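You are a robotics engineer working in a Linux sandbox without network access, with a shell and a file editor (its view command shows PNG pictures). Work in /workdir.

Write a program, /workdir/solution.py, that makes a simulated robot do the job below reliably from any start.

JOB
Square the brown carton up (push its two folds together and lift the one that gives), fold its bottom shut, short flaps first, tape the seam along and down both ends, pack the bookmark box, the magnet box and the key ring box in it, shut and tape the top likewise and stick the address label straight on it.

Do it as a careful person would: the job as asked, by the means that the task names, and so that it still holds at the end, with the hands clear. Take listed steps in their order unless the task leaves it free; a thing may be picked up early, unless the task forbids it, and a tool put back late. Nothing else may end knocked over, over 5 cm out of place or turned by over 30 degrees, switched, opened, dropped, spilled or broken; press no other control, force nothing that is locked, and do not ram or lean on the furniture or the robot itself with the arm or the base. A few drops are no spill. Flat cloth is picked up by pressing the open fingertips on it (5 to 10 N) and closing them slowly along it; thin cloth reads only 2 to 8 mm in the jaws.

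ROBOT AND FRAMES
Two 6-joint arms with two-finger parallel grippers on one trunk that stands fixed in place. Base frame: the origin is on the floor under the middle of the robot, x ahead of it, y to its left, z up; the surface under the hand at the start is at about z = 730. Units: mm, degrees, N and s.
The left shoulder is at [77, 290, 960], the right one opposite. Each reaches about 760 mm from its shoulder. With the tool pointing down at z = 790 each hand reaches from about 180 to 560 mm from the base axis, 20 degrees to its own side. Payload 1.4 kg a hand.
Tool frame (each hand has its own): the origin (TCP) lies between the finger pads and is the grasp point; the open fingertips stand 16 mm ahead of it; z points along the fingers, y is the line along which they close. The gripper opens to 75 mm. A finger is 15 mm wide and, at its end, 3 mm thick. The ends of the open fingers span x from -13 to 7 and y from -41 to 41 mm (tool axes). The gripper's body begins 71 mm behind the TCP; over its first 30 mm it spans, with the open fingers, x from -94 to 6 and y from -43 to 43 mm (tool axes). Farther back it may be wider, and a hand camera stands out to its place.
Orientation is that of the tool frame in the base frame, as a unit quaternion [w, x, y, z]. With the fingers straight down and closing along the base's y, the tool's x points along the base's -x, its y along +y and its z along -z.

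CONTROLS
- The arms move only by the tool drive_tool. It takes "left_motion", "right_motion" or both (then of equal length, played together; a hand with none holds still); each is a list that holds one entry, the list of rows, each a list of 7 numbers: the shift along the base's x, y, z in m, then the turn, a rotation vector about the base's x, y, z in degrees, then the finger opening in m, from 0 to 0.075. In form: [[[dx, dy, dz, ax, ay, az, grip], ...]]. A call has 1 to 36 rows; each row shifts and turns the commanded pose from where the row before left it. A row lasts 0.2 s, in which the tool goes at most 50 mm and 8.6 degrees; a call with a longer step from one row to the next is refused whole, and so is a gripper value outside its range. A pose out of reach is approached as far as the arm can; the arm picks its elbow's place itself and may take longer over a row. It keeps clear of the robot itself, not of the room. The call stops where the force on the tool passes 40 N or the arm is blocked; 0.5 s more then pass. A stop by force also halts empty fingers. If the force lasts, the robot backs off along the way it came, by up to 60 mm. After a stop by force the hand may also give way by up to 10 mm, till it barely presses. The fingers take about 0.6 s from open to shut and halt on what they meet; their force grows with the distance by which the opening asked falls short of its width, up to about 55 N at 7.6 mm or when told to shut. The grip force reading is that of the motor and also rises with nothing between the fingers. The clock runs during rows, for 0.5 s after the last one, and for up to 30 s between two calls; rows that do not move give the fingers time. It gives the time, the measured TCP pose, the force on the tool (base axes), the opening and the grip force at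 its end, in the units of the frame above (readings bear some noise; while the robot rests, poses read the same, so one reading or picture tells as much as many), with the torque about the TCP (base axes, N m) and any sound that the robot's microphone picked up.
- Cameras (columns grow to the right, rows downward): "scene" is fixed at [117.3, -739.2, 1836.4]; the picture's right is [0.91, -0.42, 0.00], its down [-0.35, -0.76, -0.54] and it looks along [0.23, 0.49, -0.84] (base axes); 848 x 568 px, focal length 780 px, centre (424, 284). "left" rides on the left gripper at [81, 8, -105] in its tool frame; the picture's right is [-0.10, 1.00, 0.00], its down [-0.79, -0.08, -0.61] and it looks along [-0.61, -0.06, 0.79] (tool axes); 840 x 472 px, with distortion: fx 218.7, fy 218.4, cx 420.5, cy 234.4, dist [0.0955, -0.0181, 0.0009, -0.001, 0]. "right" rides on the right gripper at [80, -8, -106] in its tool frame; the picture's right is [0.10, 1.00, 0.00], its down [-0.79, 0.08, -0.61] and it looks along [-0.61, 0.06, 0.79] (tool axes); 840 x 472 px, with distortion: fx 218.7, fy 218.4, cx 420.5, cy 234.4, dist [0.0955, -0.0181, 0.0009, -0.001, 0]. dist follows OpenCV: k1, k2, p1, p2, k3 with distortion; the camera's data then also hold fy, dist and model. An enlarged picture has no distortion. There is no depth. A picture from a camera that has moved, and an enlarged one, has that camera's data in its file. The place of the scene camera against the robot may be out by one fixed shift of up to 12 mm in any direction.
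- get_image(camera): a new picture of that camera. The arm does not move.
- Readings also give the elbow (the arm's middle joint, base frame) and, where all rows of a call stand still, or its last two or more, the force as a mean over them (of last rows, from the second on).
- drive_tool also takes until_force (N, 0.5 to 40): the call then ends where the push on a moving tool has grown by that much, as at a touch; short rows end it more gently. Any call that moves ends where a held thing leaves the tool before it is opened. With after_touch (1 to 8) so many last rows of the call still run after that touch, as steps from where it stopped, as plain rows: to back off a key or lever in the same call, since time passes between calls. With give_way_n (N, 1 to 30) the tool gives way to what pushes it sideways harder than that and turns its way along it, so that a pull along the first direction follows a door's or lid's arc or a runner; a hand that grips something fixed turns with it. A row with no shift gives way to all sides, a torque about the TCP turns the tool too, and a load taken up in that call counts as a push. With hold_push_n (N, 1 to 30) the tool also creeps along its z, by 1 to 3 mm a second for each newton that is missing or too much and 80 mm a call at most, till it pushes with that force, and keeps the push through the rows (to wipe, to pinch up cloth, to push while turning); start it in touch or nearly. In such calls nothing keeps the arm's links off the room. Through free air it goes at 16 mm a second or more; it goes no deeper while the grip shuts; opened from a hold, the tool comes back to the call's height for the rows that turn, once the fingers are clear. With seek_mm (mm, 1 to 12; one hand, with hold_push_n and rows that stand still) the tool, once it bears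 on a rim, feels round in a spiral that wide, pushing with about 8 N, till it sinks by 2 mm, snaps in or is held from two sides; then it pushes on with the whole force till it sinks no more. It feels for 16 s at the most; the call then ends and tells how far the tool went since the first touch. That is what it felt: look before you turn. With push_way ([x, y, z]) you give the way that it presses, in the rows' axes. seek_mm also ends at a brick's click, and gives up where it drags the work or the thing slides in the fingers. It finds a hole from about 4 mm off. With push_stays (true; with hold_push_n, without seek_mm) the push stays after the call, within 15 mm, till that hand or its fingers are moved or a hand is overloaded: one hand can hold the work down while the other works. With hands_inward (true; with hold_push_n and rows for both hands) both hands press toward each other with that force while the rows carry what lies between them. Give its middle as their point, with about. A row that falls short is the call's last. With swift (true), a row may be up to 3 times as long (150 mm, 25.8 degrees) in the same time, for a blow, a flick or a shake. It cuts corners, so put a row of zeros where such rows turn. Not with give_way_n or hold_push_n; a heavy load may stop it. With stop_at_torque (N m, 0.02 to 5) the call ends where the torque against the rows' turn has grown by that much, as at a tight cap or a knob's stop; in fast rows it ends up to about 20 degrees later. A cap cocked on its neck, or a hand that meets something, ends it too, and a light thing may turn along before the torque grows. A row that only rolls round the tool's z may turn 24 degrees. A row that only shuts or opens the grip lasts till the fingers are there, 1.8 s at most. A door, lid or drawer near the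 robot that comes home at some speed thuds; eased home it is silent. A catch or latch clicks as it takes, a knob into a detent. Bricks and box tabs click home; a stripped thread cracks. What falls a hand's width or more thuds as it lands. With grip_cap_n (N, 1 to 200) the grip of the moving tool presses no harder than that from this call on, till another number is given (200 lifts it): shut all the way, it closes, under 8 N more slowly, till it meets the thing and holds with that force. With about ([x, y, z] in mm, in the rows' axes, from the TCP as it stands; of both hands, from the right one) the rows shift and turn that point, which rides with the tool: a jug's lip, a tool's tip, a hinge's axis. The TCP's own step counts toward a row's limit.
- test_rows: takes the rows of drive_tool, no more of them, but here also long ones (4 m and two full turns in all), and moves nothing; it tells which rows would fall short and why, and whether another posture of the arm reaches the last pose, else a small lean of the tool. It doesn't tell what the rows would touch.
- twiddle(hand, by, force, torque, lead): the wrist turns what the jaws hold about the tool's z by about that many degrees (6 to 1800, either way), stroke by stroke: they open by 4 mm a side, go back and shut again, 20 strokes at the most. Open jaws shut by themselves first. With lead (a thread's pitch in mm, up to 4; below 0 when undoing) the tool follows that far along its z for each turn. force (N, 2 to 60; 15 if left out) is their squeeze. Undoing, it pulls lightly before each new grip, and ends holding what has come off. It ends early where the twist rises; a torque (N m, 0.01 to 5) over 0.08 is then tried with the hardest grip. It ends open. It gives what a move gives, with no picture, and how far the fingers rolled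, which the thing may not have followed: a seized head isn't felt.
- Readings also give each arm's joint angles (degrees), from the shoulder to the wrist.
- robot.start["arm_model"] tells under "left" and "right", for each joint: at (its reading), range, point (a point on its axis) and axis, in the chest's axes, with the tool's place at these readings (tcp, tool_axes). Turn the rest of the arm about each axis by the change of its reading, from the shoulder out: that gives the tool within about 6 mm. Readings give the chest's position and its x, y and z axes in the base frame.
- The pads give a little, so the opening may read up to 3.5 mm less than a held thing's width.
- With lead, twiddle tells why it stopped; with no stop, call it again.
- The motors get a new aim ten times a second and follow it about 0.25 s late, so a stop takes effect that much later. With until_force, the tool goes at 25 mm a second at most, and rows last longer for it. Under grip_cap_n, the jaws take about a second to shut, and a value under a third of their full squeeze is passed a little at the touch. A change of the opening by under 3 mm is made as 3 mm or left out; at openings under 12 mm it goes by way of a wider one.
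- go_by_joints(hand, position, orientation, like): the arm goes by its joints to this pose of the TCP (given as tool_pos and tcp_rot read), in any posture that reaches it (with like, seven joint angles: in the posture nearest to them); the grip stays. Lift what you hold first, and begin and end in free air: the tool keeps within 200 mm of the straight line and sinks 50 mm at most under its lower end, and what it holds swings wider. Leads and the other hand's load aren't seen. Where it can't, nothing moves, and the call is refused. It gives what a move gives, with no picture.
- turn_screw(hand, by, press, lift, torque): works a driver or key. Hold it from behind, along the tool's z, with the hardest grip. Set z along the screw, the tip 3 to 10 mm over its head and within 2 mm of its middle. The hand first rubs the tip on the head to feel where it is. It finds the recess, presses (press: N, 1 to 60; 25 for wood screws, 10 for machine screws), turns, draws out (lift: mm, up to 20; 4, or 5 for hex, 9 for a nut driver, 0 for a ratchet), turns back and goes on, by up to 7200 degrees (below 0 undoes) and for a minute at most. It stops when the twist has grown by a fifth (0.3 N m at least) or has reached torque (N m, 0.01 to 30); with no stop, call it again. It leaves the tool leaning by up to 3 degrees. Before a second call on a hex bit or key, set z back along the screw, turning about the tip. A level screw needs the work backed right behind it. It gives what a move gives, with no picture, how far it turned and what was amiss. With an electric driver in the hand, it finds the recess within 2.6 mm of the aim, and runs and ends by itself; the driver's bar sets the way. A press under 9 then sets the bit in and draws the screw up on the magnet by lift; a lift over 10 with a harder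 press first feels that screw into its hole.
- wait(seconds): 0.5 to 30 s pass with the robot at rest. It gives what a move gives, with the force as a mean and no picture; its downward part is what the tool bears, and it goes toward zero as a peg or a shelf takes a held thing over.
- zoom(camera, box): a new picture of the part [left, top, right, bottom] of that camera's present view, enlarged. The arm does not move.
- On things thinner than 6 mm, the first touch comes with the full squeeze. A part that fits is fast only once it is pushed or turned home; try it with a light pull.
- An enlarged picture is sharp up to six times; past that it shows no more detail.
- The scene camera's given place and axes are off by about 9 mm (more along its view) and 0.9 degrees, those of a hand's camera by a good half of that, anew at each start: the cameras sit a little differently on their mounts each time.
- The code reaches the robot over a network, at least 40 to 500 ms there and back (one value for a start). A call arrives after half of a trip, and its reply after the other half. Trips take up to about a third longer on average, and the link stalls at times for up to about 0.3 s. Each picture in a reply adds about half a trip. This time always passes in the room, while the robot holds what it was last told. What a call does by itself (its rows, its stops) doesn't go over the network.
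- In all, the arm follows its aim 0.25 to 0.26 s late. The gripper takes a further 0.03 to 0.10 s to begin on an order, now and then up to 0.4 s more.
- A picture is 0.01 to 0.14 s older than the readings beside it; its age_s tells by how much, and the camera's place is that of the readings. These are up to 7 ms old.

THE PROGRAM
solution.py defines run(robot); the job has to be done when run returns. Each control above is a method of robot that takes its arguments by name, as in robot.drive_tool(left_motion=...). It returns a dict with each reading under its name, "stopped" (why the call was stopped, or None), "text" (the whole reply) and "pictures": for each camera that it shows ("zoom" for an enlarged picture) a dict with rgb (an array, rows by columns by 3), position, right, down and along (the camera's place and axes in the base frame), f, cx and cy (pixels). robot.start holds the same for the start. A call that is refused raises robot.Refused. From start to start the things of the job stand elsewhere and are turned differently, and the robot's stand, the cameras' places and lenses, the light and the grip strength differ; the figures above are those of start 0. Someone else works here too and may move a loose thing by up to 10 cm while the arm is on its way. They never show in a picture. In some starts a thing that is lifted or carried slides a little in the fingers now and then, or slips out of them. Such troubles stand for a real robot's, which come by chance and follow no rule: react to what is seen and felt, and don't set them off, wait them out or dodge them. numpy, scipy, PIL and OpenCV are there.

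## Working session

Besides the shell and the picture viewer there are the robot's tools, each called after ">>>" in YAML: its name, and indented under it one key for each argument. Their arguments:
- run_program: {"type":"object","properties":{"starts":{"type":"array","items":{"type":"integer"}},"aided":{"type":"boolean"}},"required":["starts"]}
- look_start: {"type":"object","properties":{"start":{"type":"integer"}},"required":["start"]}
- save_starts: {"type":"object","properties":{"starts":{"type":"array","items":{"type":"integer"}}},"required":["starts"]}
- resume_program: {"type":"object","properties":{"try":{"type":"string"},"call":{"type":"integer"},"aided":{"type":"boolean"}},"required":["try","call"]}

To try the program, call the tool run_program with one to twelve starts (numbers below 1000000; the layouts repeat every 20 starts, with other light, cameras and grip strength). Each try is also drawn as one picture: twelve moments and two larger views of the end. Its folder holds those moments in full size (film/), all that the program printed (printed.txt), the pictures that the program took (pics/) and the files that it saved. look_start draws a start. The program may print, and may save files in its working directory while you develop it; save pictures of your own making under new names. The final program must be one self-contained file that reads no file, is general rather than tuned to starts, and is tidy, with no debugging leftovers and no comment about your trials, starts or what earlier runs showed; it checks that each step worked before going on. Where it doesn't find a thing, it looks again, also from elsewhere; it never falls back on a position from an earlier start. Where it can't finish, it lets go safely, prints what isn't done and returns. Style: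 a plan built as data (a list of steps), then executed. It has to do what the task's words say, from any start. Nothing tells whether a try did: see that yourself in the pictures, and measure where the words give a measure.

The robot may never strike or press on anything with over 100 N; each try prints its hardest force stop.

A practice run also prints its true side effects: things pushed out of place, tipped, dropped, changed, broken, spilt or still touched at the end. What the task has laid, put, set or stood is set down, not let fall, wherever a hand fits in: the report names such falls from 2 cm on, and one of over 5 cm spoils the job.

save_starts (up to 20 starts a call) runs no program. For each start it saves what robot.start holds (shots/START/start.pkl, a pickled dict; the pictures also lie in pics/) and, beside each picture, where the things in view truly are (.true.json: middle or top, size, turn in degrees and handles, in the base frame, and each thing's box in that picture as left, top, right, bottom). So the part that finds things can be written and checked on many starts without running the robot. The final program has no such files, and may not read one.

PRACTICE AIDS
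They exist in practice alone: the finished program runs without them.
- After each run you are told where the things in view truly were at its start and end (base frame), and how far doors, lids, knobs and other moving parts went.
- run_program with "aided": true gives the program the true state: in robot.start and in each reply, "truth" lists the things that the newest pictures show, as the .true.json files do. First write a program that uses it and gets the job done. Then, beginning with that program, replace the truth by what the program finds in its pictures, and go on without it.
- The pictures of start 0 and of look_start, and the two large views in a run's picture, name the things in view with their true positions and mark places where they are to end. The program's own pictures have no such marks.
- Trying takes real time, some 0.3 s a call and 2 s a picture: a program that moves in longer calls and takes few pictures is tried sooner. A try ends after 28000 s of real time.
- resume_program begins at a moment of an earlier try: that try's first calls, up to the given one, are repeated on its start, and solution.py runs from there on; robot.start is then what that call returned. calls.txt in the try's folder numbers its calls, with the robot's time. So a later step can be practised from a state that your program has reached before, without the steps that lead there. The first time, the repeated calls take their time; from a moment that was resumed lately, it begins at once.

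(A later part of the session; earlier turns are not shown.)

```bash
cd /workdir/dev; wc -l ../fin/*.py; cat bld; cat D; (time A=1 V=1 ./D 1 24) 2>&1 | tail -60
```

```text
   243 ../fin/a_geometry.py
   439 ../fin/b_rig.py
   240 ../fin/c_sight.py
   333 ../fin/d_things.py
   254 ../fin/e_find.py
   266 ../fin/f_job.py
   288 ../fin/g_clear.py
   304 ../fin/h_open.py
   271 ../fin/i_fold.py
   171 ../fin/j_tape.py
   177 ../fin/k_turn.py
    86 ../fin/l_pack.py
   171 ../fin/m_label.py
   109 ../fin/z_plan.py
  3352 total
#!/usr/bin/env python3
"""bld final | bld [from=RUN:STEP] [stop=STEP] [tries=N] [dev files]"""
import sys,glob,zlib,base64,os,py_compile
src=''.join(open(f).read() for f in sorted(glob.glob('/workdir/fin/[a-z]_*.py'))); o=dict(a.split('=') for a in sys.argv[1:] if '=' in a)
if sys.argv[1:]!=['final']:
    src+='\n\n'
    if 'from' in o:
        r,k=o['from'].split(':'); d=glob.glob(f'/workdir/runs/{r}' if '_' in r else f'/workdir/runs/{r}*')[0]; f=glob.glob(f'{d}/state{int(k):02d}_*.pkl')[0]; call=int(f[:-4].split('_')[-1])
        src+=f'RESUME=({int(k)},{base64.b64encode(zlib.compress(open(f,"rb").read()))!r},{call})\n'; print('resume',os.path.basename(d),call)
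    if 'stop' in o: src+=f'STOP={o["stop"]}\n'
    if 'tries' in o: src+=f'DEV_TRIES={o["tries"]}\n'
    for f in ['hook.py']+[a for a in sys.argv[1:] if '=' not in a]: src+=open('/workdir/dev/'+f).read()
open('/workdir/solution.py','w').write(src); py_compile.compile('/workdir/solution.py',doraise=True)
#!/bin/bash
# D FIRST LAST : dry run on all layouts, two at a time
cd /workdir/dev
timeout 570 python3 dry3.py $1 $2 0 2 4 6 8 10 12 14 16 18 > /tmp/dA.txt 2>&1 &
timeout 570 python3 dry3.py $1 $2 1 3 5 7 9 11 13 15 17 19 > /tmp/dB.txt 2>&1
wait; cat /tmp/dA.txt /tmp/dB.txt | sort -n
0 ok 466c 102p 13s lttgr:12@460,-610,35 mttg:12 otc:20@420,-170,0 stc:74 stc:78 stcu:20 stcu:20 ftsf:29@380,-80,0 ftsf:29@380,-80,0 ttc:16@410,-100,46 ttco:16@400,-50,78 stcu:20 stcu:20 ftsf:29@380,-80,0 ftsf:29@380,-80,0 ttc:17@425,-100,51 mttg:12
sight 1 1000 Hold(skew=-24, side=1, dip=22, slope=27, aside=0) -24.5 [37.  0.  0.] -4.9
sight 1 1000 Hold(skew=-24, side=1, dip=22, slope=27, aside=0) -24.5 [37.  0.  0.] -4.9
sight 1 1000 Hold(skew=-24, side=1, dip=22, slope=27, aside=0) -24.5 [37.  0.  0.] -4.9
sight 1 1000 Hold(skew=-24, side=1, dip=22, slope=27, aside=0) -24.5 [37.  0. -0.] -4.9
sight 1 1000 Hold(skew=-24, side=1, dip=22, slope=27, aside=0) -24.5 [37. -0.  0.] -4.9
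sight 1 1000 Hold(skew=-24, side=1, dip=22, slope=27, aside=0) -24.5 [37. -0. -0.] -4.9
sight 1 1000 Hold(skew=-24, side=1, dip=22, slope=27, aside=0) -24.5 [37. -0. -0.] -4.9
sight 1 1000 Hold(skew=-24, side=1, dip=30, slope=27, aside=0) -24.5 [37.  0. -0.] -4.9
sight 1 1000 Hold(skew=-36, side=-1, dip=22, slope=27, aside=0) -36.6 [37.  0. -0.] -6.5
sight 1 1000 Hold(skew=-36, side=-1, dip=30, slope=27, aside=0) -36.6 [37.  0.  0.] -6.5
sight 1 1000 Hold(skew=-36, side=-1, dip=30, slope=27, aside=0) -36.6 [37.  0.  0.] -6.5
sight 1 1000 Hold(skew=-36, side=-1, dip=30, slope=27, aside=0) -36.6 [37.  0. -0.] -6.6
sight 1 1000 Hold(skew=-36, side=-1, dip=30, slope=27, aside=0) -36.6 [37.  0. -0.] -6.6
sight 1 1000 Hold(skew=-36, side=-1, dip=30, slope=27, aside=0) -36.6 [37. -0.  0.] -6.6
sight 1 1000 Hold(skew=-36, side=-1, dip=30, slope=27, aside=0) -36.6 [37. -0. -0.] -6.5
sight 1 1000 Hold(skew=-36, side=1, dip=22, slope=27, aside=0) -36.6 [37. -0. -0.] -6.6
sight 1 1000 Hold(skew=12, side=1, dip=30, slope=27, aside=0) 12.3 [37. -0. -0.] 2.6
sight 1 1000 Hold(skew=24, side=-1, dip=22, slope=27, aside=0) 24.5 [37.  0. -0.] 4.9
sight 1 1000 Hold(skew=24, side=-1, dip=22, slope=27, aside=0) 24.5 [37. -0.  0.] 4.9
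sight 1 1000 Hold(skew=24, side=-1, dip=22, slope=27, aside=0) 24.5 [37. -0. -0.] 4.9
1 ok 472c 106p 37s lttgr:12@340,-620,35 mttg:12 otc:9@340,-230,0(9s) stc:20 stc:23 stcu:9 stcu:9 ftsf:22@340,-105,-8 ftsf:22@340,-105,-8 ttc:8@350,-100,31(6s) ttco:11@340,-30,96 stcu:20 stcu:20 ftsf:29@380,-105,0 ftsf:29@380,-105,0 ttc:12@340,-200,26 mttg:12
2 ok 476c 106p 13s lttgr:12@440,-610,35 mttg:12 otc:20@420,-170,0 stc:76 stc:78 stcu:20 stcu:20 ftsf:29@380,-80,0 ftsf:29@380,-80,0 ttc:23@425,-100,46 ttco:16@400,-50,78 stcu:20 stcu:20 ftsf:29@380,-80,0 ftsf:29@380,-80,0 ttc:17@425,-100,51 ftl:11@425,-150,51 stc:58 stc:109 mttg:12
3 ok 478c 104p 29s lttgr:12@340,-610,35 mttg:12 otc:14@380,-210,-8(13s) stc:40 stc:73 stcu:14 stcu:14 ftsf:22@380,-105,-8 ftsf:22@380,-105,-8 ttc:19@410,-80,46 ttco:12@430,-50,72 stcu:20 stcu:20 ftsf:29@380,-80,0 ftsf:29@380,-80,0 ttc:18@410,-160,41 mttg:12
4 ok 469c 100p 15s lttgr:12@340,-660,35 mttg:12 stcu:16 stcu:16 ftsf:22@360,-80,8 ftsf:22@360,-80,8 ttc:22@410,-100,46 ttco:10@385,-50,78 stcu:20 stcu:20 ftsf:29@380,-80,0 ftsf:29@380,-80,0 ttc:17@395,-140,41 mttg:12
5 ok 465c 102p 31s lttgr:12@360,-650,35 mttg:12 otc:11@356,-270,-4(9s) stc:59 stc:53 stcu:15 stcu:15 ftsf:24@380,-105,0 ftsf:24@380,-105,0 ttc:15@380,-180,36(5s) ttco:9@355,-50,84 stcu:20 stcu:20 ftsf:27@380,-105,0 ftsf:27@380,-105,0 ttc:16@380,-160,36 mttg:12 [15l goal 0 pass_on] [15l feeder 0 move_box]
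6 ok 480c 104p 29s lttgr:12@440,-610,35 mttg:12 otc:12@380,-230,-8(12s) stc:34 stc:34 stcu:14 stcu:14 ftsf:21@360,-55,16 ftsf:21@360,-55,16 ttc:19@395,-120,41 ttco:16@400,-70,78 stcu:20 stcu:20 ftsf:21@380,-80,8 ftsf:21@380,-80,8 ttc:18@380,-160,36 mttg:12
7 ok 457c 98p 14s lttgr:8@460,-590,35 mttg:12 stcu:20 stcu:20 ftsf:29@380,-80,0 ftsf:29@380,-80,0 ttc:16@410,-100,46 ttco:16@400,-50,78 stcu:20 stcu:20 ftsf:29@380,-80,0 ftsf:29@380,-80,0 ttc:18@425,-100,46 mttg:12
8 ok 465c 102p 14s lttgr:8@460,-590,35 mttg:12 otc:20@420,-170,0 stc:59 stc:78 stcu:20 stcu:20 ftsf:29@380,-80,0 ftsf:29@380,-80,0 ttc:20@410,-100,46 ttco:16@400,-50,78 stcu:20 stcu:20 ftsf:29@380,-80,0 ftsf:29@380,-80,0 ttc:17@410,-100,46 mttg:12
9 ok 495c 112p 29s lttgr:12@320,-610,35 mttg:12 otc:11@380,-110,12(12s) stc:42 stc:78 stcu:16 stcu:16 ftsf:22@380,-55,8 ftsf:22@380,-55,8 ttc:17@395,-120,41 ttco:14@370,-30,90 stcu:20 stcu:20 ftsf:29@380,-80,0 ftsf:29@380,-80,0 ttc:19@395,-140,41 ftl:11@395,-165,41 stc:52 stc:114 mttg:12
10 ok 456c 98p 12s lttgr:12@400,-610,35 mttg:12 stcu:20 stcu:20 ftsf:29@380,-80,0 ftsf:29@380,-80,0 ttc:19@410,-100,46 ttco:13@400,-50,78 stcu:20 stcu:20 ftsf:29@380,-80,0 ftsf:29@380,-80,0 ttc:17@410,-100,46 mttg:12
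11 ok 466c 102p 13s lttgr:12@460,-610,35 mttg:12 otc:20@428,-170,0 stc:48 stc:78 stcu:20 stcu:20 ftsf:29@400,-80,8 ftsf:29@400,-80,8 ttc:18@410,-100,46 ttco:16@415,-30,84 stcu:15 stcu:15 ftsf:29@380,-80,0 ftsf:29@380,-80,0 ttc:17@425,-100,51 mttg:12
12 ok 465c 102p 14s lttgr:12@460,-610,35 mttg:12 otc:20@428,-170,0 stc:59 stc:78 stcu:20 stcu:20 ftsf:29@400,-80,8 ftsf:29@400,-80,8 ttc:20@410,-100,46 ttco:16@415,-30,84 stcu:20 stcu:20 ftsf:29@380,-80,0 ftsf:29@380,-80,0 ttc:17@410,-100,46 mttg:12
13 ok 470c 100p 14s lttgr:12@460,-610,35 mttg:12 stcu:20 stcu:20 ftsf:29@380,-80,0 ftsf:29@380,-80,0 ttc:20@410,-100,46 ttco:16@400,-50,78 stcu:20 stcu:20 ftsf:29@380,-80,0 ftsf:29@380,-80,0 ttc:17@410,-100,46 mttg:12
14 ok 478c 104p 14s lttgr:12@460,-630,35 mttg:12 otc:19@420,-170,4 stc:59 stc:78 stcu:20 stcu:20 ftsf:29@380,-80,0 ftsf:29@380,-80,0 ttc:17@410,-100,46 ttco:16@400,-50,78 stcu:20 stcu:20 ftsf:29@380,-80,0 ftsf:29@380,-80,0 ttc:21@425,-100,46 mttg:12
15 ok 451c 100p 13s lttgr:12@460,-640,35 mttg:23 otc:20@428,-170,0 stc:34 stc:78 stcu:20 stcu:20 ftsf:21@400,-80,8 ftsf:21@400,-80,8 ttc:21@425,-100,46 ttco:16@415,-50,84 stcu:20 stcu:20 ftsf:29@380,-80,0 ftsf:29@380,-80,0 ttc:18@425,-100,46 mttg:23
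16 ok 489c 108p 16s lttgr:12@440,-610,35 mttg:12 otc:20@420,-190,12 stc:59 stc:77 stcu:20 stcu:20 ftsf:26@380,-80,0 ftsf:26@380,-80,0 ttc:22@410,-100,46 ttco:16@400,-50,78 stcu:20 stcu:20 ftsf:29@380,-80,0 ftsf:29@380,-80,0 ttc:17@410,-100,46 ftl:11@410,-150,46 stc:47 stc:100 mttg:12 [1l feeder 2 lift_off]
17 ok 488c 108p 14s lttgr:12@440,-610,35 mttg:12 otc:20@420,-170,0 stc:59 stc:78 stcu:20 stcu:20 ftsf:29@380,-80,0 ftsf:29@380,-80,0 ttc:17@410,-100,46 ttco:16@400,-50,78 stcu:20 stcu:20 ftsf:29@380,-80,0 ftsf:29@380,-80,0 ttc:18@410,-120,46 ftl:12@410,-170,46 stc:61 stc:104 mttg:12
18 ok 495c 112p 34s lttgr:12@340,-630,35 mttg:12 otc:11@356,-210,4(11s) stc:53 stc:62 stcu:12 stcu:12 ftsf:23@380,-55,8 ftsf:23@380,-55,8 ttc:18@410,-140,41 ttco:11@370,-30,90 stcu:17 stcu:17 ftsf:29@380,-80,0 ftsf:29@380,-80,0 ttc:18@410,-120,41 ftl:11@410,-245,29 stc:85 stc:121 mttg:12
19 ok 428c 94p 12s lttgr:12@460,-610,35 mttg:15 stcu:20 stcu:20 ftsf:22@400,-80,8 ftsf:22@400,-80,8 ttc:22@410,-100,46 ttco:16@415,-30,84 stcu:20 stcu:20 ftsf:29@380,-80,0 ftsf:29@380,-80,0 ttc:19@425,-100,46 mttg:15

real	3m37.977s
user	6m20.255s
sys	0m0.321s
```

```bash
cd /workdir/fin; cat m_label.py z_plan.py
```

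```text
# ---------------------------------------------------------------- the label

LABEL_PINCH = vec(-3, 0, 16)  # in the tool frame
LABEL_FREE = 94  # of its length stands out of the fingers
LABEL_DROOP = 12  # by so many degrees it hangs down from them
LABEL_ACROSS = 38  # from the seam to the label's middle
Hold = namedtuple("Hold", "skew side dip slope aside", defaults=(0,))
Hold.__doc__ = """How the label is held: the fingers' heading against it, the side of the camera, how far the fingers dip
at the feeder and over the carton, and how far the label's middle line passes beside them."""


def label_pinch(feeder, hold, depth):
    """The left fingers above and below the label's free end, so deep over it."""
    rotation = sideways(feeder.yaw + hold.skew, hold.dip, hold.side)
    point = feeder.at(20 - LABEL_HALF[0], 0, 0) + (depth - 20) * rz(feeder.yaw + hold.skew)[:, 0]
    return tip_at(point, rotation, 26.0, LABEL_PINCH)


def peeling(feeder, hold):
    aim = label_pinch(feeder, hold, 20).gripping(0.0)
    return [aim.moved(feeder.rotation @ (-back, 0, up)) for back, up in ((20, 5), (60, 15), (100, 35), (125, 70))]


def label_lay(carton, hold, along, up):
    rotation = sideways(carton.yaw - 90 + hold.skew, hold.slope, hold.side)
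    return tip_at(carton.at(LABEL_ACROSS - hold.aside, along, 52.7 + up), rotation, 0.0, LABEL_PINCH)


def laying(carton, hold):
    """The way down for the label: once its far end touches the carton, the fingers swing round that end."""
    swing = [cos_sin(share * (hold.slope + 5)) for share in (1, 1, 0.7)]
    spots = [(LABEL_FREE * c - LABEL_HALF[0], LABEL_FREE * s + up) for (c, s), up in zip(swing, (45, 15, 0))]
    return [label_lay(carton, hold, *spot) for spot in (*spots, (LABEL_FREE - LABEL_HALF[0], 8))]


def leaving(carton, hold):
    return [label_lay(carton, hold, *spot).gripping(14.0) for spot in ((82, 8), (150, 50))]


def dab(carton, tool, along, up=0, across=0):
    return tip_at(carton.at(LABEL_ACROSS + across, along, 52.7 + up), tool)


def dabbing_tool(job, hold, floor=-math.inf):
    def moments(tool):
        return [{RIGHT: dab(job.carton, tool, -70, 70)}, {RIGHT: dab(job.carton, tool, 42, 0, 20)},
                {RIGHT: dab(job.carton, tool, -15), LEFT: laying(job.carton, hold)[-1]}]
    return best_tool(job, (job.carton.yaw + 30, 25, -30), moments, floor)


def label_hold(job, floor=-math.inf):
    """The way of holding the label that suits both the feeder and the carton, and the margin."""
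    feeder, carton = job.things[FEEDER], job.carton

    def score(hold, low):
        taking = [label_pinch(feeder, hold, -35), label_pinch(feeder, hold, 20), *peeling(feeder, hold)]
        least = job.rig.ease([{LEFT: aim} for aim in taking], [FEEDER], max(low, floor))
        if least > max(low, floor):
            moments = [{LEFT: aim, "at": carton} for aim in laying(carton, hold)[::3] + leaving(carton, hold)]
            least = min(least, 4 + job.rig.ease(moments, [CARTON]))
        return least

    holds = (Hold(*values, dip, slope) for dip, slope in ((15, 20), (22, 20), (22, 27), (30, 27))
             for values in nearest_first(both_ways(12, 3), (1, -1)))
    return best(holds, score, 12)


def make_way(job):
    """Slides the shut carton to where the label can be fetched and stuck on, unless it stands there."""
    job.find(FEEDER, LEFT)
    job.find(CARTON, RIGHT)

    def score(place, floor):
        if job.space(place, CARTON) < min(15, job.space(job.carton, CARTON)) or not slide_way(job, place):
            return -5
        with job.supposing(CARTON, place):
            hold, least = label_hold(job, floor)
            return min(least, dabbing_tool(job, hold, floor)[1]) if least > floor else least

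    for _ in range(3):
        if score(job.carton, 5) > 5:
            return
        moves = nearest_first(both_ways(25, 3), range(0, -200, -25), both_ways(12, 3))
        drag(job, choose((job.carton.placed(job.carton.centre + (x, y, 0), job.carton.yaw + yaw) for x, y, yaw in moves),
                         score, "fetch the label", enough=10))


def take_label(job):
    rig = job.rig
    make_way(job)
    job.park(RIGHT)
    hold = job.hold = label_hold(job)[0]
    job.approach(FEEDER, {LEFT: label_pinch(job.things[FEEDER], hold, -35).up(25)})
    feeder = job.things[FEEDER]
    rig.move({LEFT: label_pinch(feeder, hold, -25)})
    rig.settle(LEFT)
    rig.move({LEFT: label_pinch(feeder, hold, 20)}, speed=10)
    rig.settle(LEFT)
    rig.grip([LEFT], 0.0)
    job.things[LABEL] = Label(feeder.centre, feeder.rotation)
    job.take(LEFT, LABEL, label_pinch(feeder, hold._replace(dip=-LABEL_DROOP), 20), 0)
    rig.move(*({LEFT: aim} for aim in peeling(feeder, hold)), speed=8)


def sight_label(job):
    """Makes sure that the label is in the fingers, and gives the hold as it is seen."""
    arm, hold = job.rig[LEFT], job.hold
    fit = locate(arm.cargo.carried(arm.here()), [View(job.rig, RIGHT)], [], {"x": 14, "y": 14, "yaw": 24, "pitch": 12}, ["z", "roll"])
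    label = fit.thing.seen_from(arm.here())
    skew = -hold.side * heading(label.rotation[::-2, 0])
    print("sight", round(fit.match, 2), fit.seen, hold, round(skew, 1), ((label.centre - LABEL_PINCH) @ label.rotation).round(1), round(wrap(fit.thing.yaw - job.carton.yaw + 90), 1))
    return hold


def lay_label(job):
    """Lays the label on the carton with the left hand, tacks it with the right, and lets go."""
    rig = job.rig
    tool = dabbing_tool(job, job.hold)[0]
    rig.travel({LEFT: laying(job.carton, job.hold)[0], RIGHT: dab(job.carton, tool, -70, 70).gripping(75.0)})
    job.approach(CARTON, {RIGHT: rig[RIGHT].aim})
    carton, hold = job.carton, sight_label(job)
    for aim in laying(carton, hold)[1:]:
        rig.move({LEFT: aim}, speed=6)
        rig.settle(LEFT)
    rig.grip([RIGHT], 0.0)
    rig.move({RIGHT: dab(carton, tool, -40, 25)})
    rig.settle(RIGHT)
    for along in (-40, -15):
        rig.move({RIGHT: dab(carton, tool, along, 12)}, {RIGHT: dab(carton, tool, along).pushing(-6 * UP)}, speed=4)
    job.leave(LEFT, None)
    job.labelled = True
    rig.grip([LEFT], 14.0)
    drawn, gone = leaving(carton, hold)
    rig.move({LEFT: drawn}, speed=5, loose=True)
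    rig.move({LEFT: gone, RIGHT: dab(carton, tool, -15, 50)})


def stick_label(job):
    if not job.labelled:
        if LEFT not in job.loads:
            take_label(job)
        lay_label(job)


def press_label(job):
    """Presses the label down all over."""
    rig = job.rig
    job.park(LEFT)
    tool = dabbing_tool(job, job.hold)[0]
    job.approach(CARTON, {RIGHT: dab(job.carton, tool, -70, 70)})
    finger = partial(dab, job.carton, tool)
    for along, across in ((15, 0), (42, -20), (42, 20), (-42, 20), (-42, -20)):
        over = {RIGHT: finger(along, 14, across)}
        rig.move(over, speed=15)
        rig.move({RIGHT: finger(along, 0, across).pushing(-6 * UP)}, over, speed=5)
    rig.move({RIGHT: finger(-40, 80)})


def check_label(job):
    carton = job.carton
    job.park(LEFT)
    views = [job.view_from(RIGHT, carton.at(-90, -90, 260), carton.at(LABEL_ACROSS, 0, 53))]
    job.accept(CARTON, locate(carton, views, ROBOT_BODY, NEARBY))
    label = Label(job.carton.at(LABEL_ACROSS, 0, 53), job.carton.rotation @ rz(-90))
    fit = locate(label, views, ROBOT_BODY, {"x": 28, "y": 28, "yaw": 24})
    if fit.match < GOOD_MATCH:
        raise Trouble("the label is not seen on the carton")
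    if abs(wrap(fit.thing.yaw - label.yaw)) > 8:
        raise Trouble("the label is askew")


# ---------------------------------------------------------------- the plan

Step = namedtuple("Step", "words action arguments", defaults=((),))
PLAN = [
    Step("find the things", survey),
    Step("set the boxes aside", clear_boxes),
    Step("lay the tape gun ready", ready_gun),
    Step("square the carton up", square_up),
    Step("stand it bottom up", stand_up),
    Step("set it square", set_square),
    Step("fold the bottom's short flaps", fold_shorts),
    Step("fold the bottom's long flaps", fold_longs),
    Step("tape the bottom", tape),
    Step("check the bottom's tape", check_tape),
    Step("set the carton sideways", set_sideways),
    Step("tip it over", tip_over),
    Step("stand it on its bottom", stand_on_bottom),
    *(Step(f"pack the {name}", pack, (name,)) for name in BOXES),
    Step("bring the carton before the robot", bring_before),
    Step("fold the top's short flaps", fold_shorts),
    Step("fold the top's long flaps", fold_longs),
    Step("tape the top", tape),
    Step("check the top's tape", check_tape),
    Step("stick the label on", stick_label),
    Step("press it down", press_label),
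    Step("check the label", check_label),
    Step("put the tape gun back", return_gun),
]
TRIES = 4


def back_off(job, hand):
    """Lets go of the carton and takes the hand away from it."""
    arm = job.rig[hand]
    here = arm.here().gripping(max(arm.gap(), min(arm.gap() + 25, 75.0) * (arm.read("finger_force") > 4)))
    ways = [[here, here.back(back), here.back(back).up(up)] for back in (50, 25, 0) for up in (50, 20, 0)]
    way = best(ways, lambda aims, floor: min(arm.solve(aim)[1] for aim in aims[1:]), 0)[0]
    try:
        job.rig.move(*({hand: aim} for aim in way), speed=12, loose=True)
    except Trouble as trouble:
        print(f"Backing off: {trouble}.")


def free_hands(job, keep=()):
    """After a trouble: notes what has slipped out, sets down what has not, and looks for what fell."""
    rig = job.rig
    rig.take_reading(rig.robot.wait(seconds=1))
    for hand, load in list(job.loads.items()):
        if rig[hand].gap() < load.gap - 6:
            below = rig[hand].cargo.carried(rig[hand].here())
            job.leave(hand, load.origin.placed(below.centre, below.yaw))
            job.lost.add((load.name, hand))
    for hand in HANDS:
        if hand not in job.loads and not (hand == LEFT and job.holding) and norm(rig[hand].aim.tcp - PARK[hand].tcp) > 20:
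            back_off(job, hand)
    for hand in [hand for hand, load in job.loads.items() if load.name not in keep]:
        put_back(job, hand)
    for name, hand in sorted(job.lost):
        job.find(name, hand)
        job.lost.remove((name, hand))


def take_stock(job):
    """After a trouble: frees the hands, looks at the carton anew, and fetches a tape gun that has strayed."""
    free_hands(job, [LABEL])
    if job.gun_home is not None and not job.holding:
        job.find(CARTON, RIGHT, afresh=True)
    if job.gun_home is not None and not job.labelled and readiness(job, job.things[GUN]) <= 0:
        ready_gun(job)


def attempt(job, step):
    """Tries a step a few times, and tells whether it was done."""
    tries, troubled = TRIES, False
    while tries > 0:
        try:
            if troubled:
                take_stock(job)
            troubled = False
            step.action(job, *step.arguments)
            return True
        except Moved as news:
            print(f"About to {step.words}: {news}.")
            tries, troubled = tries - 0.25, any(map(job.busy, HANDS))
        except (Trouble, job.rig.robot.Refused) as trouble:
            print(f"Trying to {step.words}: {trouble}.")
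            tries, troubled = tries - 1, True
    return False


def give_up(job):
    job.holding, job.lost = False, set()
    try:
        free_hands(job)
        job.park(*HANDS)
    except (Trouble, job.rig.robot.Refused) as trouble:
        print(f"Letting go: {trouble}.")


def run(robot):
    job = Job(robot)
    for number, step in enumerate(PLAN):
        if not attempt(job, step):
            give_up(job)
            print("Not done: " + "; ".join(step.words for step in PLAN[number:]) + ".")
            return
    print("The carton is packed, taped shut and labelled.")
```

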